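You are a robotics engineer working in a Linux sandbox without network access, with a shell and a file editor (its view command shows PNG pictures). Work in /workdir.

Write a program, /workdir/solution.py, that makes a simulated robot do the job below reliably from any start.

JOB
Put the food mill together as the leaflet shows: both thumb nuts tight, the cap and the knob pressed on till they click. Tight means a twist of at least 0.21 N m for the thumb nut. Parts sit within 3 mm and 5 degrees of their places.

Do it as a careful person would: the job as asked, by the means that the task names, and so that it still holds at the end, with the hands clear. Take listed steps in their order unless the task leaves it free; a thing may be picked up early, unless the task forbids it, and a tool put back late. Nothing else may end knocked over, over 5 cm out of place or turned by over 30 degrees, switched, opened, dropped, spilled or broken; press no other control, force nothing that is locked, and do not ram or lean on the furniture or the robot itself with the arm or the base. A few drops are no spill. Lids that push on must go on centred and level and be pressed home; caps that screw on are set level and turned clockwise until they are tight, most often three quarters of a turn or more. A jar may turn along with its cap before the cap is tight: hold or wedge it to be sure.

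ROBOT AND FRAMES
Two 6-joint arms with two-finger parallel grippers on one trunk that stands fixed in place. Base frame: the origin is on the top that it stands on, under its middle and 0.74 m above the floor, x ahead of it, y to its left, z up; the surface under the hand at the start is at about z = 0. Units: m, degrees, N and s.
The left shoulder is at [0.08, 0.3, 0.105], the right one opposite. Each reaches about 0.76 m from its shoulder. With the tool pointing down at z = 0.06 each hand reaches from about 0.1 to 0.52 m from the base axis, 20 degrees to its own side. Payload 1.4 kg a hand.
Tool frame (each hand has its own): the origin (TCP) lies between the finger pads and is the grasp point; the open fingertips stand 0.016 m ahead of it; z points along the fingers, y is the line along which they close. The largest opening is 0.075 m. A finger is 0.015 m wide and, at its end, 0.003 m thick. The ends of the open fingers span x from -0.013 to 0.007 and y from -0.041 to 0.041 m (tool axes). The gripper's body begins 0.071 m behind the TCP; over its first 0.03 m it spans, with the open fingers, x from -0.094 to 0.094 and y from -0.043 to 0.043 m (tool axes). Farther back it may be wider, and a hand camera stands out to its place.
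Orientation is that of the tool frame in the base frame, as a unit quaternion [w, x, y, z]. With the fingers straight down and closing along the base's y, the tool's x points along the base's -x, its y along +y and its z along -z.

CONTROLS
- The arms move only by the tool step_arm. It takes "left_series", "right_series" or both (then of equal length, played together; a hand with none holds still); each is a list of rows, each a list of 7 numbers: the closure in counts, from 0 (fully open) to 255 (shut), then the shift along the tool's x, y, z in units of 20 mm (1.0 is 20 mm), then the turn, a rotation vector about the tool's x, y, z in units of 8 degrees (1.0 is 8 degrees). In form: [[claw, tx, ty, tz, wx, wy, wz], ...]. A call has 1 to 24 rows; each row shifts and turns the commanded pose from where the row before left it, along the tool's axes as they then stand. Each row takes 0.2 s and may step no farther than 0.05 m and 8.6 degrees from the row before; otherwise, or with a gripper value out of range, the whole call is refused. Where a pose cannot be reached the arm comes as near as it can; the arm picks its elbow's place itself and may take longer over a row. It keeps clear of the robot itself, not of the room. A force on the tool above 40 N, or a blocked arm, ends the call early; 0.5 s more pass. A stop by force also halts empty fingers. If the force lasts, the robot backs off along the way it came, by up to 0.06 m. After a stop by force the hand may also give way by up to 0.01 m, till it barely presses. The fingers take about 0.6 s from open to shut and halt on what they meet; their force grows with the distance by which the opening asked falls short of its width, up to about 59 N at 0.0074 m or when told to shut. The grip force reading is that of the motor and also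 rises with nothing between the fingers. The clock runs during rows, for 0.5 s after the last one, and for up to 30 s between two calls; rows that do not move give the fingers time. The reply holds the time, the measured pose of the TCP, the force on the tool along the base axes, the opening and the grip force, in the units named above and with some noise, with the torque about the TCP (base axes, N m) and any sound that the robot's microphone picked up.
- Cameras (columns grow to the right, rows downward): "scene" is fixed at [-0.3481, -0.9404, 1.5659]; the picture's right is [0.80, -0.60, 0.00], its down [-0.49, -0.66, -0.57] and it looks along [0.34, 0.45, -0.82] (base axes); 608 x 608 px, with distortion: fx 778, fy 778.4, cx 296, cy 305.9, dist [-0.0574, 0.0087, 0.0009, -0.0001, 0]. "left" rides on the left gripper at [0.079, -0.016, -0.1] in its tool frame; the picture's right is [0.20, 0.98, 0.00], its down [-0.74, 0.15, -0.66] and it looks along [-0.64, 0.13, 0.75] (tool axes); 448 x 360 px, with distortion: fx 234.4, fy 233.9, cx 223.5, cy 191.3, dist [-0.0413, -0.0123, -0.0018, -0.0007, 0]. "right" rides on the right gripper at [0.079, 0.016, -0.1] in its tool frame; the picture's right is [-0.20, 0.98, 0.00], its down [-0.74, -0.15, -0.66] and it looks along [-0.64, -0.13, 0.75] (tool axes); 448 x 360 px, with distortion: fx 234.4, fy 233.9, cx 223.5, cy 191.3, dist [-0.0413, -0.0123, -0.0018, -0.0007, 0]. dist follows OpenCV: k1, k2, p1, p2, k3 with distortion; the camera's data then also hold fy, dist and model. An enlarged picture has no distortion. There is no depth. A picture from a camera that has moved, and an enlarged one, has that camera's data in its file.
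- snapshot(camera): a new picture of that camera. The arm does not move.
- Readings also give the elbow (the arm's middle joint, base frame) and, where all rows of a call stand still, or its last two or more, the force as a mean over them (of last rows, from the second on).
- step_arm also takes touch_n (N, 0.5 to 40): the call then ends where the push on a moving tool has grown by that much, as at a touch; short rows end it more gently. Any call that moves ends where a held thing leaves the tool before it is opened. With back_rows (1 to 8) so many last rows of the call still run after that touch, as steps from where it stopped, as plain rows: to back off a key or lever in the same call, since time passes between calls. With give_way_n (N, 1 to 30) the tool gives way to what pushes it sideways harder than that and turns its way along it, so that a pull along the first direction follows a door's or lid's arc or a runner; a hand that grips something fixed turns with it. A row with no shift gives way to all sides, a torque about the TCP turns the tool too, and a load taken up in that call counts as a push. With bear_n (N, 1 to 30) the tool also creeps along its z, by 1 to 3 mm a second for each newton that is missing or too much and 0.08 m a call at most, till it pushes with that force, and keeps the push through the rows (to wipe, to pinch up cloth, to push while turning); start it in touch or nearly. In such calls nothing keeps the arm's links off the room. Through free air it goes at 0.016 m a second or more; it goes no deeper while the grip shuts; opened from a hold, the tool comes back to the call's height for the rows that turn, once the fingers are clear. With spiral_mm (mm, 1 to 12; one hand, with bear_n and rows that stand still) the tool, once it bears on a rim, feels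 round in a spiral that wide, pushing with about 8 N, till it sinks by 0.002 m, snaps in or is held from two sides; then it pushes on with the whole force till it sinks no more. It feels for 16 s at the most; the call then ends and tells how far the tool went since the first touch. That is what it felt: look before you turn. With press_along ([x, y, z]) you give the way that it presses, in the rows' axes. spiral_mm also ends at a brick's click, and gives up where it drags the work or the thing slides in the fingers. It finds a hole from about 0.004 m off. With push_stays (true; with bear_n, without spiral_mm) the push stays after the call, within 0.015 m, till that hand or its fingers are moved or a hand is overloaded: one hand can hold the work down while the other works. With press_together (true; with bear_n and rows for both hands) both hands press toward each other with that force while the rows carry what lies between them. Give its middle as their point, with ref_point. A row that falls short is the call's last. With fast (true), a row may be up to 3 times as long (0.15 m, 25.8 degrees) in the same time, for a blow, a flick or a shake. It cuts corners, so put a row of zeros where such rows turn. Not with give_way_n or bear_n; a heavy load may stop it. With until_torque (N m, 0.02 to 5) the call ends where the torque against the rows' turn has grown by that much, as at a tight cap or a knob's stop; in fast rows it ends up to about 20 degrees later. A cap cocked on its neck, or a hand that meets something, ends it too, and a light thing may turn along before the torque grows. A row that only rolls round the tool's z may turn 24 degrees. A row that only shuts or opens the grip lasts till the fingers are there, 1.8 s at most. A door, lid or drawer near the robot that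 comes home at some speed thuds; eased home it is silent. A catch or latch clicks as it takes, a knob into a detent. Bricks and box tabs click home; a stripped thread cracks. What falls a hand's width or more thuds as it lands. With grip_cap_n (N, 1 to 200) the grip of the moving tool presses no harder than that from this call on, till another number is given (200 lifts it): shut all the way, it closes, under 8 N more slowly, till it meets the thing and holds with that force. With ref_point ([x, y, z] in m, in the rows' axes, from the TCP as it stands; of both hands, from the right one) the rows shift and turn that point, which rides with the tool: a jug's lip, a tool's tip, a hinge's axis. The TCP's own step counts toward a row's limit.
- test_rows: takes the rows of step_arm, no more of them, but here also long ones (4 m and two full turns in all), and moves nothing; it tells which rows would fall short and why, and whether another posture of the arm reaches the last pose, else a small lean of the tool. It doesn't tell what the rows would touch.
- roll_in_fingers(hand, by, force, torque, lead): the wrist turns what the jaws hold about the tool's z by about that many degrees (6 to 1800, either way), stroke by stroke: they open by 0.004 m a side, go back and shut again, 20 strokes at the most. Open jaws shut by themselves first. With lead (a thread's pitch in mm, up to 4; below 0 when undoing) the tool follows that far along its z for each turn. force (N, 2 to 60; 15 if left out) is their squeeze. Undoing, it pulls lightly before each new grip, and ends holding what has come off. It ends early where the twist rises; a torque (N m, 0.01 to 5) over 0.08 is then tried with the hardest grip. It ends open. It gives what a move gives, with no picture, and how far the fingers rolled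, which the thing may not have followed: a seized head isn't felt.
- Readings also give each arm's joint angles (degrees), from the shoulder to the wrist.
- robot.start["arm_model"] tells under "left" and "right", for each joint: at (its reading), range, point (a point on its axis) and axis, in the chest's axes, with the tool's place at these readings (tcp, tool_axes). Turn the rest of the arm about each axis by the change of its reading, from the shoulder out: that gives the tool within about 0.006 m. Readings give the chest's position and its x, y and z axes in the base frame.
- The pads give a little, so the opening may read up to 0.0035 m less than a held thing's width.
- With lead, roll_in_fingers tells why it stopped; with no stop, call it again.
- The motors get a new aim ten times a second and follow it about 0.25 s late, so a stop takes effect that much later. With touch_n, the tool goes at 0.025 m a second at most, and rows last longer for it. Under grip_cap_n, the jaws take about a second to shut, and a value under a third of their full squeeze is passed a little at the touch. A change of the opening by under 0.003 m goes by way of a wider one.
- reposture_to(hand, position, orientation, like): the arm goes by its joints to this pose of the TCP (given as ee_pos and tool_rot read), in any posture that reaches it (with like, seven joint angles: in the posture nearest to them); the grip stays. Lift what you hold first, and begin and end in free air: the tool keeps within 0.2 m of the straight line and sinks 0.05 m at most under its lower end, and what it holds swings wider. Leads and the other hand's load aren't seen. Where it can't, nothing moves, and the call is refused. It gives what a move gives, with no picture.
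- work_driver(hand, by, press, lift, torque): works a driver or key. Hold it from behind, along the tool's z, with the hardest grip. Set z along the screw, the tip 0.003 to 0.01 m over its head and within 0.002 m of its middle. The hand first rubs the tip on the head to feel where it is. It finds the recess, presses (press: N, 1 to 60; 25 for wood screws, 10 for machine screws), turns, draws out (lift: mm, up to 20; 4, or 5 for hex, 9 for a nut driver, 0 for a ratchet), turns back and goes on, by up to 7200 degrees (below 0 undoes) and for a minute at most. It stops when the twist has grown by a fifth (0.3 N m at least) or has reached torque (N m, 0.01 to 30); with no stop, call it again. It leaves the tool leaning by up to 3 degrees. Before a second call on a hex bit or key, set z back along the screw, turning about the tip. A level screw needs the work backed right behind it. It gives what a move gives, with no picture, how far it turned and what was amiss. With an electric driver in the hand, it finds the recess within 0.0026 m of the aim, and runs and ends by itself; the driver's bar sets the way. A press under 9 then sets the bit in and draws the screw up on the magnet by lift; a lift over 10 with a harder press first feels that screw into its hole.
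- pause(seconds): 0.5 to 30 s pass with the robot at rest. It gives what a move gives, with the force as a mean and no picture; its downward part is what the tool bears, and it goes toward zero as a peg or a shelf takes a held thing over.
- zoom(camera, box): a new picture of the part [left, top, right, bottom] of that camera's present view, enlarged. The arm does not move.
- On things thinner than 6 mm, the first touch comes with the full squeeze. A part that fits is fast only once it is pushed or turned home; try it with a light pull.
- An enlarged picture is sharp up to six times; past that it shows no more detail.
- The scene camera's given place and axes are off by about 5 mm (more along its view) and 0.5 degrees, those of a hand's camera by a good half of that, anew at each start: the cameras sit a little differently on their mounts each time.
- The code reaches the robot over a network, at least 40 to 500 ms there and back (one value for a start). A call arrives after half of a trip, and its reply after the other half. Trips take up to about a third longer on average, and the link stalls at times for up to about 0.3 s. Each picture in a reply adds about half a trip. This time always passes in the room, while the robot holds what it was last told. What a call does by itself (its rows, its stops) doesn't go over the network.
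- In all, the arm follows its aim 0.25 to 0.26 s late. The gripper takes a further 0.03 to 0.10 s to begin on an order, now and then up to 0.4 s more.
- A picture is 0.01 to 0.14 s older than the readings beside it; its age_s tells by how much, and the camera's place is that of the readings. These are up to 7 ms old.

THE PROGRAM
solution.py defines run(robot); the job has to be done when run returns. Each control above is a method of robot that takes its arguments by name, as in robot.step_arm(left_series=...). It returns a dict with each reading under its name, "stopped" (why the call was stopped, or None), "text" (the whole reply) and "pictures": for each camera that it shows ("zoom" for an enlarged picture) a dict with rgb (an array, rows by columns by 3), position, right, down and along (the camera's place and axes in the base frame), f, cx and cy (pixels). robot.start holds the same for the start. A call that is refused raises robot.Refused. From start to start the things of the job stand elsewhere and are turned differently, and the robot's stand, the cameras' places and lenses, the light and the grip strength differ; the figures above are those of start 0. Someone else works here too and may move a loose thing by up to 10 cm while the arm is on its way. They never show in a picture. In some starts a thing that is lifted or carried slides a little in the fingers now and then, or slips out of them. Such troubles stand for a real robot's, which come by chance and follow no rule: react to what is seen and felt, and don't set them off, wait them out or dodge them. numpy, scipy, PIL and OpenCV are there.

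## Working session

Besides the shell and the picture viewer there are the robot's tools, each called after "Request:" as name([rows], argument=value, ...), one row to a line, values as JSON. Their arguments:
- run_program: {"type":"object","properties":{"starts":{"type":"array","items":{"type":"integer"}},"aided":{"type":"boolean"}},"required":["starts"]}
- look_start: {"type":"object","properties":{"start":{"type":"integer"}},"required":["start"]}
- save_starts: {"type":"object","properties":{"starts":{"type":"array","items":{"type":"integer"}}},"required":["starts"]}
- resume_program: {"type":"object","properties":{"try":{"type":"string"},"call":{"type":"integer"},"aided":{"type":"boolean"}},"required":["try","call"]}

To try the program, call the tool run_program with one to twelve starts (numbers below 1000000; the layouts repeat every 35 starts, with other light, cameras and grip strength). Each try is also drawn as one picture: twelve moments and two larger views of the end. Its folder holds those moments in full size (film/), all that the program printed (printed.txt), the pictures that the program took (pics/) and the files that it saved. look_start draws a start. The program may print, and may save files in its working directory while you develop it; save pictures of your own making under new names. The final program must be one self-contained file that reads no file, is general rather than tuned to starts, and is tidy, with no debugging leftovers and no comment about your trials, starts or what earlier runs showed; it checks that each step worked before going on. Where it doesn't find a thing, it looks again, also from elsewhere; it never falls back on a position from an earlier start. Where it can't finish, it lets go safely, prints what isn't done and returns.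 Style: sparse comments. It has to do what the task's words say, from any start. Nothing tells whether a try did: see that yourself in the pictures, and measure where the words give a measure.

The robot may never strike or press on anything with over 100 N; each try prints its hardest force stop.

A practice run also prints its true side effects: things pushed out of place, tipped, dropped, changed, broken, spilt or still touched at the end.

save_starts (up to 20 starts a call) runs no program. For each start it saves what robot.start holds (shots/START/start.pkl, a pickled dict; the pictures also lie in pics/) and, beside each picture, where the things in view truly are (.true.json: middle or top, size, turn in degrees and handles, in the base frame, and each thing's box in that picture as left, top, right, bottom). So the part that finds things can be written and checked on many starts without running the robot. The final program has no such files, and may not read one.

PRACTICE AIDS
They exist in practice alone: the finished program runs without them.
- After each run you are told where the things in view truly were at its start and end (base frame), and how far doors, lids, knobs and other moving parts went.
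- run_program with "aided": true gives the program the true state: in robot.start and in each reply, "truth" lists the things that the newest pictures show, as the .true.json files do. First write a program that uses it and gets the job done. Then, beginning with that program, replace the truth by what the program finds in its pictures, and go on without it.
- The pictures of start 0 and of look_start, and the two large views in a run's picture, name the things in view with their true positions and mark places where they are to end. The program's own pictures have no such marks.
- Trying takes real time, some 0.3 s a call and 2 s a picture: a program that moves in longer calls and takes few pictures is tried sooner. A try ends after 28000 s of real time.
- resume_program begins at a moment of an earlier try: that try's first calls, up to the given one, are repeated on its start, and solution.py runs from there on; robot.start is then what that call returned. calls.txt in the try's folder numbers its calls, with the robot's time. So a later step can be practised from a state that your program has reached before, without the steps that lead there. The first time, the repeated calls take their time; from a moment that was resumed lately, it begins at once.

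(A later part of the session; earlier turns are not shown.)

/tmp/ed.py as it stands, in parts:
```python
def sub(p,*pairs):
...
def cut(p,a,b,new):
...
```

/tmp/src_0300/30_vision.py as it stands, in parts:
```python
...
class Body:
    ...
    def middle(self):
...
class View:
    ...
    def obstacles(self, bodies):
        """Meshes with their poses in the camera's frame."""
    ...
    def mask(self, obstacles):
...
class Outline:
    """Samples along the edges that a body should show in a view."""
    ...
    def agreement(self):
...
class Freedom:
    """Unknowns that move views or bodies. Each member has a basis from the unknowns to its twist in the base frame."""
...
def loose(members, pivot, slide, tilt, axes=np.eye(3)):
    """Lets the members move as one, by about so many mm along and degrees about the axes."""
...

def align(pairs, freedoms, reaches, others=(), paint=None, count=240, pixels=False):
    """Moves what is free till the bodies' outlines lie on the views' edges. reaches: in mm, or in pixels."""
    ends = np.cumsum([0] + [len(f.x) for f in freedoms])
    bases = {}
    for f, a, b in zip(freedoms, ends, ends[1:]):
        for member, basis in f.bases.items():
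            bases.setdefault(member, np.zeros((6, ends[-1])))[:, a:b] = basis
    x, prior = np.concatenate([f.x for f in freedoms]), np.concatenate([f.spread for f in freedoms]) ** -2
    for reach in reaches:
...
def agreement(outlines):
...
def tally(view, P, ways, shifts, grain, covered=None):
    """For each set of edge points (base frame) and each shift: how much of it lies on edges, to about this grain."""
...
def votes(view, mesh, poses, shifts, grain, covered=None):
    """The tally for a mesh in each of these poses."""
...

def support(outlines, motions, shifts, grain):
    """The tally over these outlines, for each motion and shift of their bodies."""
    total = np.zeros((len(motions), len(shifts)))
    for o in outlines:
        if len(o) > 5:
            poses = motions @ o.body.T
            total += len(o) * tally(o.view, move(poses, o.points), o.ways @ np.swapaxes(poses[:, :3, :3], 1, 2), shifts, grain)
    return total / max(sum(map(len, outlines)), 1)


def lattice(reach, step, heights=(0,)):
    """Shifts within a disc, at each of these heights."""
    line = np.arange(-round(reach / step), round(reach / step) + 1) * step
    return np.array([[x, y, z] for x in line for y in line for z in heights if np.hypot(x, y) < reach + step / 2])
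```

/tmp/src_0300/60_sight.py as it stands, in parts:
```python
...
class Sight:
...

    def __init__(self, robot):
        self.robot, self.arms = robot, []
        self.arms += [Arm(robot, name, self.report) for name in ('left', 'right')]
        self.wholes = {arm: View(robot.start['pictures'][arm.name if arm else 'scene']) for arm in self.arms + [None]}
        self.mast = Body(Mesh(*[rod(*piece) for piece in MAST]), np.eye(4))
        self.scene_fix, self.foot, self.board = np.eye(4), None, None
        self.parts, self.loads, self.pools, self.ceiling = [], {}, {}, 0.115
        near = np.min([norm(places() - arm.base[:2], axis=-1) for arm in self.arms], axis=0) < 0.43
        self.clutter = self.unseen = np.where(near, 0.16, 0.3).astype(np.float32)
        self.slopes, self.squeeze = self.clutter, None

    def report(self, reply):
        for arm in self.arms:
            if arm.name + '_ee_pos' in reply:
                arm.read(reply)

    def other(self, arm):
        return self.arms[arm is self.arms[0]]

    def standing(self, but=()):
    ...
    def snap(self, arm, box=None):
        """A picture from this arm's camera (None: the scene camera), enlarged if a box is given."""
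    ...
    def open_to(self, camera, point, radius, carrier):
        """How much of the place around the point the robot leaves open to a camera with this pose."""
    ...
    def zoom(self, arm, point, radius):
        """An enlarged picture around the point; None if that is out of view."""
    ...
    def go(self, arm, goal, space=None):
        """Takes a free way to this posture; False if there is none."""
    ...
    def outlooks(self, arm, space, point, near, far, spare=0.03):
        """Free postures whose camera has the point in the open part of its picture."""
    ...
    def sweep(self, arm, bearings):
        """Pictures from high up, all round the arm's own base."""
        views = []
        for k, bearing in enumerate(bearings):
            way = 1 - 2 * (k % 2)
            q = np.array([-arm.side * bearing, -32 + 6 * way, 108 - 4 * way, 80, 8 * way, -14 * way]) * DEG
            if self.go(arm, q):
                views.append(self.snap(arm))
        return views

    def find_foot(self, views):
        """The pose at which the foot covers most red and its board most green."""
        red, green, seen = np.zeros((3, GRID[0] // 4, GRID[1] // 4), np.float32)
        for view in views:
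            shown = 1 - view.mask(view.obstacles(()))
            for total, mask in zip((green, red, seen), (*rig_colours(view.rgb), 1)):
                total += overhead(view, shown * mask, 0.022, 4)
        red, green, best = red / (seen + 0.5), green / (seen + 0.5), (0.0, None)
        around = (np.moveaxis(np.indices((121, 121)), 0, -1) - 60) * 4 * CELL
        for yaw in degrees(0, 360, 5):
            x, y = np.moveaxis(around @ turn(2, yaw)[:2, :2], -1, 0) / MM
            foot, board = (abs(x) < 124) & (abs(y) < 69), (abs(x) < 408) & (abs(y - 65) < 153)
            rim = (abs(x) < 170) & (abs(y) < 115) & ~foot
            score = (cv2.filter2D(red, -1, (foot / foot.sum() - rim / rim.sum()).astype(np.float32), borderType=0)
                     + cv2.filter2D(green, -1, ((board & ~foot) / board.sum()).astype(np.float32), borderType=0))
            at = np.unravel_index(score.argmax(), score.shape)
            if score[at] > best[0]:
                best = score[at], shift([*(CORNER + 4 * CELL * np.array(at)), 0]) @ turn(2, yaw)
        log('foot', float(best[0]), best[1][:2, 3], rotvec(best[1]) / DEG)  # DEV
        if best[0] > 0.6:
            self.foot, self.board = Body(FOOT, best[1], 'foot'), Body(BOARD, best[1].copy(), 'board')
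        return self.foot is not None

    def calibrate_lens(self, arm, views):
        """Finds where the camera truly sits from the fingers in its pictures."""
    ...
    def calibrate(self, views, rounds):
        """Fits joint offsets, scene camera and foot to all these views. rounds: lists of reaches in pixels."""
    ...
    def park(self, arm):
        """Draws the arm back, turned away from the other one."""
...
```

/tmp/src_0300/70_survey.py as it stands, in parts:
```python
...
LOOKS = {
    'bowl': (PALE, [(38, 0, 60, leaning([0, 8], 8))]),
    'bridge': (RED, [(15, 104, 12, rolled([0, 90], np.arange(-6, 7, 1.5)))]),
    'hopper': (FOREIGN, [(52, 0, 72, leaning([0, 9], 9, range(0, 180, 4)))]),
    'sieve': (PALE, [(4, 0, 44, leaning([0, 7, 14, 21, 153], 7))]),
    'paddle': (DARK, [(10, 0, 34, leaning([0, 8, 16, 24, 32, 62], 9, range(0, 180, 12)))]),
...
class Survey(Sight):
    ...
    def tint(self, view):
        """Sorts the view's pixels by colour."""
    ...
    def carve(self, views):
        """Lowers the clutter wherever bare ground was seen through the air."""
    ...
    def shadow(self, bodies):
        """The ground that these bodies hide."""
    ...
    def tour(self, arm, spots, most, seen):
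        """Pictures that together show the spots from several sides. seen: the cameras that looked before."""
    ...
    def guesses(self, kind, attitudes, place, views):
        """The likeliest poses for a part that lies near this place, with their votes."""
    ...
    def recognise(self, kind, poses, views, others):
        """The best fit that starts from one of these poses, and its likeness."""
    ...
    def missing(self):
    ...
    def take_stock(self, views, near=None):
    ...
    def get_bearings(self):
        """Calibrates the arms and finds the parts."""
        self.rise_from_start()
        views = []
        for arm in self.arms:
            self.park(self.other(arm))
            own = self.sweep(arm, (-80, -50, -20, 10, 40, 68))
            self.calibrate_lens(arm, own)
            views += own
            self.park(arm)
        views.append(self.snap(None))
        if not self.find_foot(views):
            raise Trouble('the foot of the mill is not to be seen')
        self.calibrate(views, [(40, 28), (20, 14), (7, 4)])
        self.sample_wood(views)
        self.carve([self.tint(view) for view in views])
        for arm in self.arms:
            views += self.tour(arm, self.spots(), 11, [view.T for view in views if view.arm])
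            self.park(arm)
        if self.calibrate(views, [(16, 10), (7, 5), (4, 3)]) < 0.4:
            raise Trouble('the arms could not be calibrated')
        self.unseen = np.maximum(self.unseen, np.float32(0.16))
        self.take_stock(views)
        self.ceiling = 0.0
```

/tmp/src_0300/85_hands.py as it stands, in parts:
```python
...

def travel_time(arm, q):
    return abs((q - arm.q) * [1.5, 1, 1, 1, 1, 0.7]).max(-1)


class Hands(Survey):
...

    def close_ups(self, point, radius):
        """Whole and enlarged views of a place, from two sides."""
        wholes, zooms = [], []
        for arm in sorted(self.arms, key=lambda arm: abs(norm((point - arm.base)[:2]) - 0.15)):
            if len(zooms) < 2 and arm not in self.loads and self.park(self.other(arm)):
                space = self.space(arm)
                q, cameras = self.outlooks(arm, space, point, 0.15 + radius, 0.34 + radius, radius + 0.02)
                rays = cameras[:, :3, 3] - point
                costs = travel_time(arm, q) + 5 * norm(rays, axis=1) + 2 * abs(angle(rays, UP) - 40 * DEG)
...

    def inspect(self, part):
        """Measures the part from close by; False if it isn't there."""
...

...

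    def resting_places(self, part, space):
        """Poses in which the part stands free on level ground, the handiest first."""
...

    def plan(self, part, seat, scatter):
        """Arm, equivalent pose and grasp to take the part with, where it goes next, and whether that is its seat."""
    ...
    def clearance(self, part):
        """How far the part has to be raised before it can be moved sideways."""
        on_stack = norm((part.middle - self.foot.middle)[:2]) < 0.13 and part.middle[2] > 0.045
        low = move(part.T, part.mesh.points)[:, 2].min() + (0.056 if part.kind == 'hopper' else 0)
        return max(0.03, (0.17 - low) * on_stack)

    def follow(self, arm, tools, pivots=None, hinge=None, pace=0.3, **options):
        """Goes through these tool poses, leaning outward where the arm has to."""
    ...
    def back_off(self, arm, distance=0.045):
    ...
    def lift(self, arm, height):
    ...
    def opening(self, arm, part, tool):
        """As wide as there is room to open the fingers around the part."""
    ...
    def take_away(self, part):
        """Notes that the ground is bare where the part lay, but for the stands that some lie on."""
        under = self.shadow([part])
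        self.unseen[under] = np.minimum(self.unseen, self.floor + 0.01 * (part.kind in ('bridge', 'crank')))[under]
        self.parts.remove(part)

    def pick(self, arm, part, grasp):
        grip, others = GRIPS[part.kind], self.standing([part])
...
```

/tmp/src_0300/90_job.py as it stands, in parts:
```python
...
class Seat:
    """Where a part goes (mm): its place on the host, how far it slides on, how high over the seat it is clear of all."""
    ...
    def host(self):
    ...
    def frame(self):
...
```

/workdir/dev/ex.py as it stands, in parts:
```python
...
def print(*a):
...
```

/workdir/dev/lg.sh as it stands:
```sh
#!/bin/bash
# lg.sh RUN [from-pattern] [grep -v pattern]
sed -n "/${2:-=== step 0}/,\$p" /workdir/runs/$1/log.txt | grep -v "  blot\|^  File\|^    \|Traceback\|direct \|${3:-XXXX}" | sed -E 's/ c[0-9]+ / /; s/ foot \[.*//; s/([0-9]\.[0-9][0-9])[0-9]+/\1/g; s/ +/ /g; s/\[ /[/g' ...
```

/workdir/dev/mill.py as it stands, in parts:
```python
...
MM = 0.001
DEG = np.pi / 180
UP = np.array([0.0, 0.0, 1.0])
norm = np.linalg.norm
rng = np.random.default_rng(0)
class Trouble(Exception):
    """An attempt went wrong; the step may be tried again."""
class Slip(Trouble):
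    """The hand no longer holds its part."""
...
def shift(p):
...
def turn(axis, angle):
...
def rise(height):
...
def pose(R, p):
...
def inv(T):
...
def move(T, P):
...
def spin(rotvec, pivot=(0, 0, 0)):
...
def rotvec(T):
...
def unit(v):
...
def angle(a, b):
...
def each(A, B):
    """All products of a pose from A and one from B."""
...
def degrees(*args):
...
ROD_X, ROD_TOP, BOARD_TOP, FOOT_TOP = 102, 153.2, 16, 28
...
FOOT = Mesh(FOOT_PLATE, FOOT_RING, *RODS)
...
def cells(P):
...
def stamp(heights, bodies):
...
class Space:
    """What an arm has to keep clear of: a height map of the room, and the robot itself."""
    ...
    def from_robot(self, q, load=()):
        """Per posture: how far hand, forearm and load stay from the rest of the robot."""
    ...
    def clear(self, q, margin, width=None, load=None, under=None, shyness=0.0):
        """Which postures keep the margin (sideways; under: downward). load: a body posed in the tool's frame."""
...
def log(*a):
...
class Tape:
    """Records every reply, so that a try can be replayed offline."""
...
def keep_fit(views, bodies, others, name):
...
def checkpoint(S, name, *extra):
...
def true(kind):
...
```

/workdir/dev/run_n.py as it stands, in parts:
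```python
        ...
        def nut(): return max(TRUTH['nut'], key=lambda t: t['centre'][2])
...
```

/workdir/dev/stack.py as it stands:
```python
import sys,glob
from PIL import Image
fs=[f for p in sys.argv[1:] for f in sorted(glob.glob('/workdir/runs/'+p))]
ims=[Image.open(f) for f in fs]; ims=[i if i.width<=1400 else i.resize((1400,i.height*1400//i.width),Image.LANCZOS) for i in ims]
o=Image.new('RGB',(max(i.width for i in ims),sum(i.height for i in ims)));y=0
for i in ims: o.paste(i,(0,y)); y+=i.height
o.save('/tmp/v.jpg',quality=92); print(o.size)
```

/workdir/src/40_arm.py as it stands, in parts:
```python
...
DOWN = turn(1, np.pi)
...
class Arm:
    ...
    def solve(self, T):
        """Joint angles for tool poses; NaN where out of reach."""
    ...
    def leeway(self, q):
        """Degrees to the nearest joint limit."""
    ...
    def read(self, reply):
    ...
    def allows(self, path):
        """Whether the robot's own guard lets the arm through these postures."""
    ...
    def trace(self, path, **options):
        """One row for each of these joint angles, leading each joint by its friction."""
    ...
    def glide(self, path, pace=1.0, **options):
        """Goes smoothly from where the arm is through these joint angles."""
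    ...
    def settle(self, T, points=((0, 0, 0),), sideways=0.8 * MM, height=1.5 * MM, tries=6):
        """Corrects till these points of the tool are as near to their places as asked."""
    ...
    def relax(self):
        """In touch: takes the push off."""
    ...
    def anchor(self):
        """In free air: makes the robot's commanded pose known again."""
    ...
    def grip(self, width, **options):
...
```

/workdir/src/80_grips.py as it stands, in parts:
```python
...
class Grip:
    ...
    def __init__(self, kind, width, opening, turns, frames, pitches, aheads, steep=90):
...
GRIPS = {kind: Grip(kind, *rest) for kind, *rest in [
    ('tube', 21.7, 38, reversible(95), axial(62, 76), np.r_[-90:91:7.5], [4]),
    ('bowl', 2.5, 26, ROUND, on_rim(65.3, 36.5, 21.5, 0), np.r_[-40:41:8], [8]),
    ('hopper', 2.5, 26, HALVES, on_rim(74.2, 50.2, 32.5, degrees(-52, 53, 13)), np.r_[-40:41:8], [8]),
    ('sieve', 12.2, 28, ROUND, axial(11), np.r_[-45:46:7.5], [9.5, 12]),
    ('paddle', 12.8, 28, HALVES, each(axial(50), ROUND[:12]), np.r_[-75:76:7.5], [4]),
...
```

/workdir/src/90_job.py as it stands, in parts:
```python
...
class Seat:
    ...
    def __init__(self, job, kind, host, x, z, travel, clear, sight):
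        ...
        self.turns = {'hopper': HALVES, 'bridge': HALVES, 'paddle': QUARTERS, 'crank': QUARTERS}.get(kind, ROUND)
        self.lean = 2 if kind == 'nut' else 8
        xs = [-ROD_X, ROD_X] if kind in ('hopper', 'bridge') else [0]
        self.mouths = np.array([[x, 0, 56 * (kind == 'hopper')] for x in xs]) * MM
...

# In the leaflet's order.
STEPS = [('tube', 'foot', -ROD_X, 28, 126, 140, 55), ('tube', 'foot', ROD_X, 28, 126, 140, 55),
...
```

```bash
cd /workdir && python - <<'E'
exec(open('/tmp/ed.py').read())
sub('30_vision.py',("""def align(pairs""",'''def depth_free(view, point):
    """Lets the camera slide toward the point, so that a slight error in a shape's size is not taken for depth."""
    return Freedom({view: np.r_[unit(point - view.T[:3, 3]), 0, 0, 0][:, None]}, [8 * MM])


def align(pairs'''))
cut('30_vision.py','def support(','def lattice(','''def best_step(bodies, views, others, shifts, grain, motions=np.eye(4)[None]):
    """The motion and shift after which the bodies' outlines lie best on the views' edges; small ones are preferred."""
    outlines = [o for o in (Outline(view, body, others, 90) for view in views for body in bodies) if len(o) > 5]
    total = np.ones((len(motions), len(shifts)))
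    for o in outlines:
        poses = motions @ o.body.T
        total += len(o) * tally(o.view, move(poses, o.points), o.ways @ np.swapaxes(poses[:, :3, :3], 1, 2), shifts, grain)
    total *= 1 - 22 * norm(shifts, axis=1) - 0.25 * norm(rotvec(motions), axis=1)[:, None]
    m, k = np.unravel_index(total.argmax(), total.shape)
    return shift(shifts[k]) @ motions[m]


def carry(members, motion):
    for member in members:
        member.T = motion @ member.T


''')
sub('60_sight.py',("self.slopes, self.squeeze = self.clutter, None","self.slopes, self.squeeze, self.sounds = self.clutter, None, []"),
("""                arm.read(reply)
""","""                arm.read(reply)
        self.sounds += [sound for sound in ('snap', 'click', 'pop') if sound in str(reply.get('heard'))]
        log('HEARD', reply['heard']) if reply.get('heard') else None  # DEV
"""),
("""        for view in views:
            view.T = shift(-shifts[best]) @ view.T
""","""        carry(views, shift(-shifts[best]))
"""))
sub('80_grips.py',("('bowl', 2.5,","('bowl', 4,"))
cut('70_survey.py',"        views = []\n        for arm in self.arms:\n            self.park(self.other(arm))\n            own","        self.calibrate(views, [(40","""        views = []
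        for bearings in ((-80, -50, -20, 10, 40, 68), (-65, -35, -5, 25, 55, 85)):
            for arm in self.arms:
                self.park(self.other(arm))
                own = self.sweep(arm, bearings)
                self.calibrate_lens(arm, own)
                views += own
                self.park(arm)
            views.append(self.snap(None))
            if self.find_foot(views):
                break
        else:
            raise Trouble('the foot of the mill is not to be seen')
""")

cut('85_hands.py','    def __init__(self, robot):','    def close_ups','''    def __init__(self, robot):
        super().__init__(robot)
        self.mounted, self.origin = [], None

    def on_stack(self, part):
        x, y, z = abs(move(inv(self.foot.T), part.middle))
        return x < 0.125 and y < 0.08 and z > FOOT_TOP * MM

''')
cut('85_hands.py','    def inspect(','    def resting_places','''    def set_on_ground(self, part, views):
        """Depth is what the pictures tell least well; the ground under the part tells it better."""
        up, dots = UP * np.sign(part.T[2, 2]), part.mesh.dots(4 * MM)
        if angle(part.T[:3, 2], up) < 5 * DEG:
            carry([part], spin(np.cross(part.T[:3, 2], up), part.middle))
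        P = move(part.T, dots)
        gaps = np.array([(P[:, 2] - edge(self.floor, np.ones((5, 5))).ravel()[cells(P)]).min() for edge in (cv2.dilate, cv2.erode)])
        gap = np.clip(0, *(gaps - STANDS * (part.kind in ('bridge', 'crank') and gaps[0] > 4 * MM)))
        ray = np.mean([unit(view.T[:3, 3] - part.middle) for view in views], axis=0)
        log('ground', gaps / MM) if abs(gap) > 3 * MM else None  # DEV
        if abs(gap) < 7 * MM:
            carry([part], shift(-gap * ray / ray[2]))

    def inspect(self, part):
        """Measures the part from close by. Gives whether it is there, and the pictures of its surroundings."""
        wholes, views = self.close_ups(part.middle, part.mesh.radius)
        self.carve(wholes)
        if not views:
            return False, wholes
        others, poses, lying = self.standing([part]), [part.T], not self.on_stack(part)
        for view in views:
            view.unknown = view.flags
        if lying:
            attitudes = np.vstack([way[3] for way in LOOKS[part.kind][1]])
            if part.mesh.radius > 0.04:
                attitudes = turn(2, degrees(-12, 13, 2)) @ pose(part.T[:3, :3], [0, 0, 0])
            poses += [T for _, T in self.guesses(part.kind, attitudes, part.middle[:2], views)]
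        found, likeness = self.recognise(part.kind, poses, views, others)
        log('inspect', part.kind, float(likeness), found.middle, (found.middle - part.middle) / MM, float(angle(found.T[:3, 2], UP) / DEG))  # DEV
        keep_fit(views, [found], others, 'inspect')  # DEV
        if likeness < 0.45:
            return False, wholes
        part.T = found.T
        if lying:
            self.set_on_ground(part, views)
        return True, wholes

    def locate(self, kind, choose):
        """A loose part of this kind, freshly measured; None if it is nowhere to be found. choose ranks several."""
        place, views = None, []
        for effort in range(6):
            spare = [b for b in self.parts if b.kind == kind and b not in self.mounted]
            if spare:
                part = min(spare, key=choose)
                there, wholes = self.inspect(part)
                if there:
                    return part
                self.parts.remove(part)
                place, views = part.middle, views + wholes
            spots = self.spots()
            nearby = place is not None and effort < 2
            spots = spots[norm(spots[:, :2] - place[:2], axis=1) < 0.14] if nearby else spots
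            self.ceiling = 0.07
            try:
                for arm in self.arms:
                    if len(spots) and norm(spots - arm.base, axis=1).min() < 0.35 and self.park(self.other(arm)):
                        views += self.tour(arm, spots, 4 if nearby else 9, [v.T for v in views])
            finally:
                self.ceiling = 0.0
            self.take_stock(views, place if nearby else None)
            log('searched', kind, effort, len(views), self.missing())  # DEV
        return None

''')
sub('85_hands.py',("""def travel_time""","""STANDS = 0.01       # the height of the stands on which bridge and crank lie ready


def travel_time"""),
("self.floor + 0.01 * (part.kind in","self.floor + STANDS * (part.kind in"),
("""        on_stack = norm((part.middle - self.foot.middle)[:2]) < 0.13 and part.middle[2] > 0.045
""",""),("(0.17 - low) * on_stack","(0.17 - low) * self.on_stack(part)"))
cut('85_hands.py','    def pick(',None,'''    def approach(self, arm, tool, what):
        """Brings the hand to a little behind this pose."""
        behind = tool @ rise(-0.045)
        q, lean = arm.lean(behind[None], behind[None, :3, 3], 22)
        if not np.isfinite(lean[0]) or not self.go(arm, q[0]):
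            raise Trouble(f'there is no free way to the {what}')

    def grasps(self, arm, kind):
        return max(GRIPS[kind].width - 5 * MM, 1.1 * MM) < arm.width < GRIPS[kind].width + 3.5 * MM

    def own_view(self, arm, part):
        return part.mesh.radius < 0.06 and self.zoom(arm, part.middle, part.mesh.radius + 0.02) or self.snap(arm)

    def pick(self, arm, part, grasp):
        others = self.standing([part])
        self.park(self.other(arm))
        arm.grip(self.opening(arm, part, part.T @ grasp))
        self.approach(arm, part.T @ grasp, part.kind)
        view, before = self.tint(self.own_view(arm, part)), part.T
        carry([part], best_step([part], [view], others, lattice(7 * MM, MM), 1.3 * MM))
        freedoms = [loose([part], part.middle, [2, 2, 0.3], [0.1, 0.1, 1.5]), depth_free(view, part.middle)]
        align([(view, part)], freedoms, (2.5, 1.2), others)
        likeness = self.likeness(part, [view], others)
        log('pregrasp', part.kind, float(likeness), (part.T - before)[:3, 3] / MM, freedoms[1].x / MM)  # DEV
        keep_fit([view], [part], others, 'pregrasp')  # DEV
        if likeness < 0.28:
            part.T = before
            raise Trouble(f'the {part.kind} is no longer where it was')
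        tool = part.T @ grasp
        way = np.linspace(arm.q, arm.solve(tool), 4)[1:]
        if np.isnan(way).any() or self.space(arm).from_robot(way).min() < 0.045 and not arm.allows(way):
            raise Trouble(f'the arm cannot get at the {part.kind} this way')
        self.follow(arm, tool @ rise(-np.linspace(0.035, 0.008, 4)))
        arm.settle(tool @ rise(-0.008), sideways=1.5 * MM, height=3 * MM, tries=1)
        arm.settle(tool, sideways=MM, height=0.9 * MM, tries=3)
        log('at grasp', (arm.tool() - tool)[:3, 3] / MM, arm.force)  # DEV
        if norm((arm.tool() - tool)[:3, 3]) > 4 * MM:
            self.back_off(arm)
            raise Trouble(f'the fingers are blocked at the {part.kind}')
        arm.grip(0, grip_cap_n=200)
        log('gripped', arm.width / MM, (arm.tool() - tool)[:3, 3] / MM)  # DEV
        if not self.grasps(arm, part.kind):
            arm.grip(self.opening(arm, part, tool))
            self.back_off(arm)
            raise Trouble(f'the fingers missed the {part.kind}')
        height, self.origin = self.clearance(part), self.origin if self.on_stack(part) else part.T
        self.take_away(part)
        # The jaws centre the part and square it; it can only be off in the plane of the pads.
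        off = inv(arm.tool()) @ tool
        self.loads[arm] = Body(part.mesh, shift(off[:3, 3] * [1, 0, 1]) @ turn(1, rotvec(off)[1]) @ inv(grasp), part.kind)
        self.lift(arm, height)
        self.check_hold(arm)

    def held(self, arm):
        load = self.loads[arm]
        return Body(load.mesh, arm.tool() @ load.T, load.kind)

    def let_go(self, arm):
        """Opens the fingers and draws them back; gives the part."""
        part = self.held(arm)
        arm.relax()
        arm.grip(self.opening(arm, part, arm.tool()))
        del self.loads[arm]
        self.parts.append(part)
        self.back_off(arm)
        return part

    def find_spin(self, part, views, others):
        """Round parts with ears or blades may have turned about their own axis."""
        if part.kind in ('hopper', 'paddle'):
            spins = part.T @ turn(2, degrees(-24, 24.1, 0.75)) @ inv(part.T)
            carry([part], best_step([part], views, others, lattice(MM, MM), 1.3 * MM, spins))

    def find_in_hand(self, arm, part, views, others):
        """Finds how the part has slid and tipped between the pads; gives the freedom that it has there."""
        if not self.grasps(arm, part.kind):
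            raise Slip(f'the {part.kind} has slipped out of the fingers')
        pivot, axes = arm.tool()[:3, 3], arm.tool()[:3, :3]
        tips = degrees(-27, 28, 3) if part.mesh.radius < 0.06 else degrees(-12, 12.1, 1)
        motions = np.array([spin(tip * axes[:, 1], pivot) for tip in tips])
        shifts = lattice(8 * MM, MM, [-MM, 0, MM]) @ axes[:, [0, 2, 1]].T
        carry([part], best_step([part], views, others, shifts, 1.3 * MM, motions))
        self.find_spin(part, views, others)
        thin = GRIPS[part.kind].width < 5 * MM
        return loose([part], pivot, [2, 1 + thin, 2], [1 + 2 * thin, 3, 1 + 2 * thin], axes)

    def check_hold(self, arm):
        part, others = self.held(arm), self.standing()
        view, before = self.own_view(arm, part), part.T
        freedoms = [self.find_in_hand(arm, part, [view], others), depth_free(view, part.middle)]
        fit = agreement(align([(view, part)], freedoms, (3, 1.8, 1), others, count=150))
        log('in hand', part.kind, float(fit), 'moved', (part.T - before)[:3, 3] / MM, rotvec(inv(arm.tool()) @ part.T @ inv(before) @ arm.tool()) / DEG, freedoms[1].x / MM)  # DEV
        keep_fit([view], [part], others, 'hand')  # DEV
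        if fit > 0.35:
            self.loads[arm].T = inv(arm.tool()) @ part.T

    def put_down(self, arm, goal):
        load = self.loads[arm]
        above = rise(0.03) @ goal @ inv(load.T)
        q, lean = arm.lean(above[None], above[None, :3, 3], 20)
        if not np.isfinite(lean[0]) or not self.go(arm, q[0]):
            raise Trouble(f'there is no free way to put the {load.kind} down')
        self.check_hold(arm)
        self.follow(arm, rise(np.linspace(0.02, 0.005, 3)) @ goal @ inv(load.T))
        arm.settle(goal @ inv(load.T), sideways=3 * MM, height=MM, tries=3)
        self.let_go(arm)

    def lay_aside(self, arm):
        """Puts the held part back where it lay, or else in a free place."""
        part, space = self.held(arm), self.space(arm)
        goals = np.vstack([self.origin[None], each(self.resting_places(part, space), GRIPS[part.kind].turns[:24])])
        q = arm.solve(goals @ inv(self.loads[arm].T))
        for goal in goals[space.clear(q, 2 * MM, under=-2 * MM)][:6]:
            try:
                return self.put_down(arm, goal)
            except Slip:
                raise
            except Trouble:
                if arm not in self.loads:
                    return
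        raise Trouble(f'there is no place to put the {part.kind} down')
''')

cut('90_job.py',"# In the leaflet's order.",None,'''# In the leaflet's order. The knob goes before the cap, which the crank could lever off while the knob is pressed on.
STEPS = [('tube', 'foot', -ROD_X, 28, 125.2, 140, 55), ('tube', 'foot', ROD_X, 28, 125.2, 140, 55),
         ('bowl', 'foot', 0, 28, 10, 32, 125), ('hopper', 'foot', 0, 67, 30.2, 46, 55),
         ('sieve', 'hopper', 0, 3, 12, 70, 95), ('paddle', 'sieve', 0, 3, 20.5, 68, 95),
         ('bush', 'paddle', 0, 25.3, 62, 74, 55), ('bridge', 'foot', 0, 126, 27.2, 47, 55),
         ('nut', 'foot', -ROD_X, 136, 17.2, 32, 45), ('nut', 'foot', ROD_X, 136, 17.2, 32, 45),
         ('crank', 'paddle', 0, 65, 22.4, 35, 75), ('knob', 'crank', 62.4, 10.9, 20, 33, 50),
         ('cap', 'paddle', 0, 76, 11.4, 26, 45)]
NUT_PLAY = 8 * MM       # a nut drops freely to this height over its seat; there the thread begins


class Job(Hands):
    home = None         # where the scene camera last saw the foot

    def stack(self):
        return [self.foot] + self.mounted

    def find_stack(self):
        """Fits the stack to the scene camera's picture, in case it has been pushed or moved."""
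        stack, others = self.stack(), self.standing() + [self.held(arm) for arm in self.loads]
        self.home = self.foot.T if self.home is None else self.home
        carry(stack, self.home @ inv(self.foot.T))
        view, fits = self.zoom(None, self.foot.middle, 0.24), []
        for widely in (False, True) if view and Outline(view, self.foot, others).share > 0.25 else ():
            if widely:
                poses, shifts = self.home @ turn(2, degrees(-60, 61, 2.5)), lattice(0.12, 3 * MM)
                score = votes(view, FOOT, poses, shifts, 3 * MM, view.mask(view.obstacles(())))
                m, k = np.unravel_index(score.argmax(), score.shape)
                carry(stack, shift(shifts[k]) @ poses[m] @ inv(self.foot.T))
            level = loose(stack, self.foot.middle, [3, 3, 0.01], [0.01, 0.01, 2])
            fits.append((agreement(align([(view, b) for b in stack], [level], (5, 3, 1.5), others)) - 0.15 * widely, self.foot.T))
            if fits[-1][0] > 0.55:
                break
        fit, T = max(fits + [(0.4, self.home)], key=lambda found: found[0])
        log('stack', [round(f, 2) for f, _ in fits], (T - self.home)[:2, 3] / MM, rotvec(T @ inv(self.home))[2] / DEG)  # DEV
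        if norm((T - self.home)[:3, 3]) > 5 * MM:
            carry(stack, self.home @ inv(self.foot.T))
            self.unseen = np.where(self.shadow(stack), self.floor, self.unseen)
        carry(stack, T @ inv(self.foot.T))
        self.home = T

    def watch(self, arm, seat, scatter=0.0):
        """Brings this arm's camera to where it has the seat in view, from another side than the working hand's."""
        worker, marks = self.other(arm), seat.marks(seat.frame() @ rise(seat.travel))
        point = marks.mean(0) + UP * max(0.12 - marks[0, 2], 0) * (seat.kind != 'bowl')
        space = Space(stamp(self.heights(), [self.held(a) for a in self.loads]), arm, worker)
        q, cameras = self.outlooks(arm, space, point, 0.24, 0.62, 0.13)
        rays, own = cameras[:, :3, 3] - point, (worker.tool() @ worker.lens)[:3, 3] - point
        slope = 45 if seat.kind in ('sieve', 'paddle', 'bowl') else 68
        costs = (4 * norm(rays, axis=1) + 2 * abs(angle(rays, UP) - slope * DEG) - np.sin(angle(rays, own))
                 + 40 * np.maximum(0.07 - space.from_robot(q), 0) + 0.4 * travel_time(arm, q)
                 + scatter * (angle(rays, (arm.tool() @ arm.lens)[:3, 3] - point) < 20 * DEG))
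        order = np.argsort(costs)[:30]
        blocked = [1 - np.mean([self.open_to(cameras[k], mark, 0.015, arm) for mark in marks]) for k in order]
        any(self.go(arm, q[k], space) for k in order[np.argsort(costs[order] + 3 * np.array(blocked))][:4])

    def measure(self, arm, part, seat):
        """Fits part and stack, as this arm has them, to enlarged pictures from all cameras. Gives how well the part fits."""
        stack, marks, others = self.stack(), seat.marks(part.T), self.standing([part]) + [part]
        own, *foreign = [list(filter(None, [self.zoom(eye, mark, seat.sight) for mark in marks]))
                         for eye in (arm, self.other(arm), None)]
        own += [self.snap(arm)] if not own or part.mesh.radius > 0.06 else []
        foreign = list(filter(None, foreign))
        views, holding, before = sum(foreign, own), arm in self.loads, part.T
        carry(stack + [part] * (not holding), best_step(stack, own, others, lattice(7 * MM, 0.75 * MM), MM))
        for group in foreign:
            carry(group, self.foot.T @ inv(self.home))
            shifts = lattice((6 if group[0].arm else 3) * MM, 0.75 * MM) @ group[0].T[:3, :3].T
            step = best_step(stack, group, others, shifts, MM)
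            carry(group, inv(step))
        if holding:
            freedoms = [self.find_in_hand(arm, part, views, others)]
        else:
            carry([part], best_step([part], views, others, lattice(7 * MM, MM, np.arange(-3, 13) * MM), 1.3 * MM))
            self.find_spin(part, views, others)
            freedoms = [loose([part], part.T[:3, 3], 2, 2)]
        freedoms += [loose(group, group[0].T[:3, 3], 1.5, 0.3) for group in foreign]
        freedoms.append(loose(stack, np.mean(marks, 0), [2, 2, 1], [0.15, 0.15, 1]))
        if seat.host() is not self.foot:
            freedoms.append(loose([seat.host()], seat.host().T[:3, 3], [0.5, 0.5, 0.3], [1, 1, 6]))
        outlines = align([(v, b) for v in views for b in stack + [part]], freedoms, (3, 1.8, 1), others, count=150)
        fit, backdrop = (agreement([o for o in outlines if (o.body is part) == wanted]) for wanted in (True, False))
        log('measure', part.kind, [len(g) for g in [own] + foreign], float(fit), float(backdrop), 'moved', (part.T - before)[:3, 3] / MM, rotvec(inv(arm.tool()) @ part.T @ inv(before) @ arm.tool()) / DEG, 'st', np.round((self.foot.T - self.home)[:3, 3] / MM, 1))  # DEV
        keep_fit(views, stack + [part], others, 'measure')  # DEV
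        if holding:
            if backdrop < 0.35 or fit < 0.25:
                raise Trouble(f'the {part.kind} or the mill is not where it should be')
            self.loads[arm].T = inv(arm.tool()) @ part.T
        return fit

    def course(self, arm, seat, twist, heights, nudges=np.eye(4)):
        """The postures in which the held part is at these heights over its seat."""
        poses = seat.frame() @ rise(np.atleast_1d(heights)) @ nudges @ twist
        hinges = poses[:, :3, 0] if seat.kind == 'bridge' else None
        q, _ = arm.lean(poses @ inv(self.loads[arm].T), move(poses, seat.mouths.mean(0)), 25, hinges)
        if np.isnan(q).any():
            raise Trouble(f'the seat of the {seat.kind} is out of reach')
        return q

    def offset(self, seat, part):
        """How far the part's holes are beside their axes at most, and how high they are over the seat."""
        P = move(inv(seat.frame()) @ part.T, seat.mouths)
        return min(norm((P - seat.mouths * way)[:, :2], axis=1).max() for way in (1, -1)), (P - seat.mouths)[:, 2]

    def height(self, arm, seat):
        return self.offset(seat, self.held(arm))[1].max()

    def slide(self, arm, seat, twist, height, pace=0.15):
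        now = self.offset(seat, self.held(arm))[1].mean()
        arm.glide(self.course(arm, seat, twist, np.linspace(now, height, int(abs(now - height) / (4 * MM)) + 2)[1:]), pace)
        return self.height(arm, seat)

    def hover(self, arm, seat, twist):
        self.find_stack()
        if not self.go(arm, self.course(arm, seat, twist, seat.clear)[0]):
            raise Trouble(f'there is no free way to the seat of the {seat.kind}')
        self.watch(self.other(arm), seat)
        self.measure(arm, self.held(arm), seat)
        self.slide(arm, seat, twist, seat.travel + 4 * MM, 0.25)
        checkpoint(self, 'hover_' + seat.kind, arm, seat, twist)  # DEV

    def line_up(self, arm, seat, twist):
        """Brings the held part just over its guide."""
        for attempt in range(3):
            self.measure(arm, self.held(arm), seat)
            beside, heights = self.offset(seat, self.held(arm))
            tool = arm.tool(self.course(arm, seat, twist, seat.travel + 3 * MM)[0])
            error = arm.settle(tool, move(self.loads[arm].T, seat.mouths), 0.6 * MM, 2.5 * MM, 4)
            log('line up', beside / MM, (heights - seat.travel) / MM, 'settled', error / MM)  # DEV
            if beside < 4 * MM and error < 1.5 * MM:
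                return

    def rub(self, arm, seat, twist, height, reach):
        """Bears lightly on the held part and draws it to and fro across its guide; gives its height."""
        phase = np.linspace(0, 1, 24)
        across = turn(2, np.pi * (phase + 2 * rng.random()))[:, :3, 0] * reach * np.sin(7 * np.pi * phase)[:, None]
        nudges = shift(across) @ turn(2, seat.wiggle * np.sin(4 * np.pi * phase))
        arm.trace(self.course(arm, seat, twist, height - 5 * MM, nudges))
        log('rubbed', height / MM, self.height(arm, seat) / MM, self.offset(seat, self.held(arm))[0] / MM, arm.force)  # DEV
        return self.height(arm, seat)

    def descend(self, arm, seat, twist, bottom):
        """Slides the held part down its guide and rubs it free where it catches; gives the height that it gets to."""
        height, rubs = seat.travel, 0
        while rubs < (3 if height > bottom + 4.5 * MM else 1):
            goal = max(height - max(8 * MM, 0.8 * (seat.travel - height)), bottom - 4 * MM)
            height = self.slide(arm, seat, twist, goal, 0.08 if height > seat.travel - 4 * MM else 0.15)
            log('slid', goal / MM, height / MM, self.offset(seat, self.held(arm))[0] / MM, arm.force)  # DEV
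            if height > max(goal + 4.5 * MM, bottom + 2 * MM):
                caught, height = height, self.rub(arm, seat, twist, height, (4 + 1.5 * rubs) * MM)
                rubs = 0 if height < caught - 2.5 * MM else rubs + 1
            if height < bottom + 2 * MM:
                break
        return height

    def lower(self, arm, seat, twist, bottom=0.0):
        for attempt in range(3):
            self.line_up(arm, seat, twist)
            height = self.descend(arm, seat, twist, bottom)
            if height > bottom + 3 * MM or seat.kind == 'nut':
                self.measure(arm, self.held(arm), seat)
                height = self.height(arm, seat)
                log('reached', height / MM)  # DEV
            if height < bottom + 3.5 * MM:
                return
            self.slide(arm, seat, twist, seat.travel + 4 * MM, 0.2)
            self.watch(self.other(arm), seat, 2)
        raise Trouble(f'the {seat.kind} does not go down onto its seat')

    def clicked(self):
        return bool(self.sounds) and self.sounds[-1] != 'pop'

    def press_on(self, arm, seat, twist):
        self.sounds.clear()
        self.lower(arm, seat, twist, seat.travel - 8 * MM)
        for depth in np.arange(5, 36, 6) * MM:
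            if not self.clicked():
                height = self.slide(arm, seat, twist, -depth, 0.12)
                log('pressed', depth / MM, height / MM, arm.force)  # DEV
        arm.relax()
        if not self.clicked():
            raise Trouble(f'the {seat.kind} does not click home')

    def seated(self, arm, seat, part, bottom=0.0):
        """Looks, if in doubt also from another side, whether the part is down on its seat."""
        for attempt in range(2):
            if attempt:
                self.watch(self.other(arm), seat, 2)
            fit = self.measure(arm, part, seat)
            beside, heights = self.offset(seat, part)
            tilt = angle(part.T[:3, 2], self.foot.T[:3, 2])
            log('seated?', seat.kind, float(fit), beside / MM, heights / MM, float(tilt / DEG))  # DEV
            if fit > 0.3 and beside < 4 * MM and abs(heights - bottom).max() < 3 * MM + bottom / 4 and tilt < 4.5 * DEG + 8 * bottom:
                return True
        return False

    def insert(self, arm, seat, twist):
        """Sets the held part on its seat and lets go of it. Gives the part if it is well seated."""
        self.hover(arm, seat, twist)
        pressed, bottom = seat.kind in ('cap', 'knob'), NUT_PLAY * (seat.kind == 'nut')
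        if pressed:
            self.press_on(arm, seat, twist)
        else:
            self.lower(arm, seat, twist, bottom)
        part = self.let_go(arm)
        if not (self.clicked() if pressed else self.seated(arm, seat, part, bottom)):
            raise Trouble(f'the {seat.kind} is not well seated')
        if len(GRIPS[part.kind].turns) > 4:
            part.T = part.T @ turn(2, np.arctan2(*(self.foot.T[:3, 0] @ part.T[:3, 1::-1])))
        self.mounted.append(part)
        return part

    def drop_load(self, arm, seat):
        """Notes where a part that left the fingers is likely to be, and draws the hand away."""
        part = self.held(arm)
        del self.loads[arm]
        arm.grip(GRIPS[part.kind].opening)
        self.lift(arm, self.clearance(part))
        beside, heights = self.offset(seat, part)
        ground = self.floor.ravel()[cells(part.middle)]
        carry([part], rise(-heights.mean() if beside < 0.01 else ground - move(part.T, part.mesh.points)[:, 2].min()))
        self.parts.append(part)

    def recover(self, seat, twist, keep):
        """Draws the hands away from the mill. A part that is still held is kept or laid aside."""
        for arm in list(self.loads):
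            try:
                if not self.grasps(arm, self.loads[arm].kind):
                    raise Slip
                beside, heights = self.offset(seat, self.held(arm))
                if twist is not None and beside < 0.015 and heights.min() < seat.clear - 3 * MM:
                    self.slide(arm, seat, twist, seat.clear, 0.2)
                self.park(self.other(arm))
                if keep:
                    self.park(arm)
                else:
                    self.lay_aside(arm)
            except Slip:
                self.drop_load(arm, seat)

    def mount(self, seat):
        """Fetches a part and sets it on its seat, by way of a rest if it has to be gripped anew."""
        twist, troubles = None, 0
        for attempt in range(14):
            fresh = not self.loads
            try:
                if fresh:
                    twist = None
                    part = self.locate(seat.kind, lambda b: norm(b.middle - seat.frame()[:3, 3]) - self.on_stack(b))
                    if part is None:
                        break
                    arm, part.T, grasp, goal, final = self.plan(part, seat, troubles / 2)
                    self.pick(arm, part, grasp)
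                    if not final:
                        self.put_down(arm, goal)
                        continue
                    twist = goal
                return self.insert(arm, seat, twist)
            except Trouble as trouble:
                log('TROUBLE', trouble)  # DEV
                troubles += 1
                self.recover(seat, twist, fresh and twist is not None)
        raise Trouble(f'the {seat.kind} ' + ('could not be put on' if part else 'is not to be found'))

    def stroke(self, arm, seat, nut):
        """The longest run of postures in which this hand turns clockwise about the nut."""
        space, runs = Space(self.heights([nut]), arm, self.other(arm), self.other(arm).parked), [(0, np.zeros((0, 6)))]
        for pitch in (0, -6, 6, -12, -18):
            grasp = rise(0.012) @ DOWN @ turn(1, pitch * DEG) @ rise(-0.011)
            q = arm.solve(seat.frame() @ turn(2, degrees(360, -361, -7.5)) @ grasp)
            ok = arm.leeway(q) > 3
            ok[ok] = space.clear(q[ok], 2 * MM, 0.05, under=0) & (space.from_robot(q[ok]) > 0.015)
            runs += [(b - a - abs(pitch) / 2, q[a:b]) for a, b in np.flatnonzero(np.diff(np.r_[0, ok, 0])).reshape(-1, 2)]
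        return max(runs, key=lambda run: run[0])[1]

    def grip_nut(self, arm, path, at, force):
        """Opens, goes back to this posture of the stroke and grips."""
        arm.grip(0.05)
        arm.anchor()
        now = abs(path - arm.q).max(1).argmin()
        if now != at:
            arm.glide(path[np.linspace(now, at, abs(now - at) + 1).astype(int)[1:]], 2.7, fast=True)
        arm.settle(arm.tool(path[at]), sideways=1.5 * MM, height=2 * MM, tries=1 + (force > 20))
        arm.grip(0, grip_cap_n=force)
        if not self.grasps(arm, 'nut'):
            raise Trouble('the fingers missed the nut')

    def tighten(self, arm, seat, path):
        """Turns on in small steps with a hard grip, till the wrist's lag and its torque both show a firm twist."""
        self.grip_nut(arm, path, len(path) // 3, 200)
        start, axis = arm.tool(), seat.frame()
        for turned in degrees(3, 31, 2.5):
            arm.trace(np.array([arm.solve(spin(-turned * axis[:3, 2], axis[:3, 3]) @ start)] * 3))
            lag = abs(arm.aim - arm.reading)[5]
            log('tighten', turned / DEG, lag / DEG, arm.moment[2], true('nut'))  # DEV
            if lag > 3.2 * DEG and arm.moment[2] > 0.42 or lag > 4.8 * DEG:
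                arm.relax()
                return True
        return False

    def screw_down(self, seat, nut):
        """Runs the nut down stroke by stroke and tightens it."""
        for attempt in range(4):
            self.find_stack()
            arm = max(self.arms, key=lambda a: len(self.stroke(a, seat, nut)) - 10 * norm((a.base - nut.middle)[:2]))
            try:
                path, tight = self.stroke(arm, seat, nut), False
                if len(path) < 6:
                    raise Trouble('no hand can turn the nut')
                self.park(self.other(arm))
                arm.grip(0.05)
                self.approach(arm, arm.tool(path[len(path) // 2]), 'nut')
                self.measure(arm, nut, seat)
                path = max(self.stroke(arm, seat, nut), path[:6], key=len)
                log('stroke', arm.name, len(path))  # DEV
                self.follow(arm, arm.tool(path[len(path) // 2]) @ rise(-np.linspace(0.035, 0, 5)))
                for _ in range(420 // len(path)):
                    self.grip_nut(arm, path, 0, 15)
                    reply = arm.glide(path[1:], 2.7, fast=True, until_torque=0.15)
                    log('turned', np.round((inv(seat.frame()) @ arm.tool())[:3, 3] / MM, 1), arm.moment[2], true('nut'))  # DEV
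                    tight = reply['stopped'] and self.tighten(arm, seat, path)
                    if tight:
                        break
            except Trouble as trouble:
                log('TROUBLE', trouble)  # DEV
            arm.grip(0.05, grip_cap_n=200)
            self.back_off(arm)
            if tight:
                carry([nut], seat.frame() @ rise(MM) @ inv(nut.T))
                if self.seated(arm, seat, nut):
                    return
        raise Trouble('a thumb nut is not tight')

    def assemble(self):
        self.get_bearings()
        log('parts', *[f'{b.kind}{b.middle}' for b in self.parts])  # DEV
        for step in STEPS:
            self.do(Seat(self, *step))

    def do(self, seat):
        checkpoint(self, f'step{len(self.mounted)}')  # DEV
        log('=== step', len(self.mounted), seat.kind)  # DEV
        part = self.mount(seat)
        if seat.kind == 'nut':
            self.screw_down(seat, part)
        log('TRUE', true(seat.kind))  # DEV

    def stand_clear(self):
        """Lays down whatever is held and draws both arms back."""
        for arm in self.arms:
            for action in ([self.lay_aside] if arm in self.loads else []) + [self.park]:
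                try:
                    action(arm)
                except Trouble as trouble:
                    print(f'While standing clear: {trouble}.')


def run(robot):
    robot = Tape(robot)  # DEV
    job = Job(robot)
    try:
        job.assemble()
    except (Trouble, robot.Refused) as trouble:
        left = [step[0] for step in STEPS[len(job.mounted):]]
        print(f'Not done: {trouble}. Parts still to be put on: {", ".join(left) or "none"}.')
        log('GAVE UP', trouble)  # DEV
    except Exception:  # DEV
        import traceback; log(traceback.format_exc()); print('FAILED')  # DEV
    else:
        print('The food mill is put together.')
    job.stand_clear()
    log('END')  # DEV
''')
sub('90_job.py',("""        self.lean = 2 if kind == 'nut' else 8
""","""        self.lean, self.wiggle = 2 if kind == 'nut' else 8, {'hopper': 1.2, 'bridge': 1.2, 'crank': 22}.get(kind, 0) * DEG
"""))
E
python build.py lib; grep -h "measure.*\[[0-9], " runs/013_*/log.txt | sed -E 's/ +/ /g; s/.*measure //; s/\[[0-9, ]*\]//' | awk '{k=$1; if(!(k in f)||$2<f[k])f[k]=$2; if(!(k in b)||$3<b[k])b[k]=$3; n[k]++; s[k]+=$2; t[k]+=$3} END{for(k in f)print k,n[k],"minfit",f[k],"mean",s[k]/n[k],"minback",b[k],"mean",t[k]/n[k]}'
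```

```text
2338 lines
sieve 15 minfit 0.597 mean 0.872733 minback 0.566 mean 0.771333
cap 8 minfit 0.508 mean 0.87875 minback 0.442 mean 0.535875
nut 9 minfit 0.287 mean 0.552444 minback 0.807 mean 0.849222
hopper 19 minfit 0.449 mean 0.600105 minback 0.572 mean 0.828053
bush 5 minfit 0.812 mean 0.8726 minback 0.838 mean 0.8794
tube 25 minfit 0.698 mean 0.87464 minback 0.582 mean 0.82108
bridge 11 minfit 0.878 mean 0.893455 minback 0.838 mean 0.850636
knob 8 minfit 0.183 mean 0.701625 minback 0.298 mean 0.473125
crank 8 minfit 0.348 mean 0.7295 minback 0.730 mean 0.848625
paddle 8 minfit 0.814 mean 0.843875 minback 0.864 mean 0.900625
bowl 8 minfit 0.697 mean 0.759375 minback 0.791 mean 0.8445
```

```bash
cd /workdir && python dev/stack.py '013_start6/fits/0309*' '013_start6/fits/0318*' '013_start19/fits/*measure_crank*' >/dev/null; ls runs/013_start19/fits | tr '\n' ' '; python dev/stack.py '013_start6/fits/0318*' '013_start6/fits/0366*'; W=150 dev/lg.sh 013_start6 "inspect crank" "chest\|^the \|^right\|^left\|^heard\|^stopped\|^\[\|bear\|pressed" | grep "measure\|seated" | head -20
```

```text
0113_inspect_sieve.jpg 0117_pregrasp_sieve.jpg 0123_measure_sieve.jpg 0131_measure_sieve.jpg 0135_measure_sieve.jpg 0142_measure_sieve.jpg 0151_measure_sieve.jpg 0162_inspect_paddle.jpg 0169_pregrasp_paddle.jpg 0175_measure_paddle.jpg 0182_measure_paddle.jpg 0187_measure_paddle.jpg 0193_measure_paddle.jpg 0201_measure_paddle.jpg 0211_inspect_crank.jpg 0214_pregrasp_crank.jpg 0221_measure_crank.jpg 0228_measure_crank.jpg 0232_measure_crank.jpg 0239_measure_crank.jpg 0246_measure_crank.jpg 0257_inspect_cap.jpg 0260_pregrasp_cap.jpg 0268_measure_cap.jpg 0275_measure_cap.jpg 0279_measure_cap.jpg 0284_measure_cap.jpg 0298_measure_cap.jpg 0309_inspect_knob.jpg 0312_pregrasp_knob.jpg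 0317_measure_knob.jpg 0324_measure_knob.jpg 0328_measure_knob.jpg 0333_measure_knob.jpg 0346_measure_knob.jpg (1400, 932)
 485.2 #271 measure crank [1] 0.88 0.00 moved [0.42 1.36 0.41] [-0.73 -0.42 -0.32]
 497.6 #277 measure crank [1, 1, 1] 0.86 0.91 moved [-1.54 -0.35 0.27] [0.06 0.57 0.33]
 502.4 #281 measure crank [1, 1, 1] 0.83 0.91 moved [0.15 0.20 -0.27] [-0.05 -0.20 -0.02]
 506.0 #285 measure crank [1, 1, 1] 0.83 0.91 moved [-0.08 -0.30 0.07] [-0.16 0.10 0.00]
 516.5 #292 measure crank [1, 1, 1] 0.44 0.73 moved [1.67 -0.23 0.90] [3.69 -0.15 -2.3 ]
 516.5 #292 seated? crank 0.44 3.32 [0.04] 4.15
 548.1 #309 measure cap [1] 1.00 0.00 moved [-0.00 -0.20 -0.10] [-0.15 0.72 0.04]
 559.1 #314 measure cap [1, 1, 1] 0.94 0.52 moved [-0.85 -0.29 -0.65 ] [1.06 -0.38 -0.43]
 563.4 #318 measure cap [1, 1, 1] 0.92 0.53 moved [0.40 0.26 -0.04] [0.44 -0.93 -0.13]
 571.3 #325 measure cap [1, 1, 1] 0.90 0.59 moved [0.24 -0.16 -0.25] [0.36 0.07 -0.01]
 607.0 #337 measure cap [1, 1, 1] 0.50 0.44 moved [3.13 5.95 -1.22 ] [-1.28 1.46 0.18]
 607.0 #337 seated? cap 0.50 12.15 [-4.64] 5.07
 643.4 #359 measure knob [1] 0.73 0.00 moved [-0.78 1.60 3.74] [0.57 2.50 -0.18]
 655.4 #366 measure knob [1, 1, 1] 0.52 0.38 moved [-2.39 -1.19 0.42 ] [0.09 -0.88 -0.21]
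 659.8 #370 measure knob [1, 1, 1] 0.81 0.38 moved [0.49 0.16 0.44] [1.02 -3.45 -0.66 ]
 663.9 #374 measure knob [1, 1, 1] 0.86 0.40 moved [-0.86 -0.13 0.28] [-0.18 -0.44 -0.17]
 703.0 #387 measure knob [1, 1, 1] 0.18 0.29 moved [2.05 -6.89 -2.64] [-1.81 0.33 -0.03]
 703.0 #387 seated? knob 0.18 15.30 [-39.88] 1.55
```

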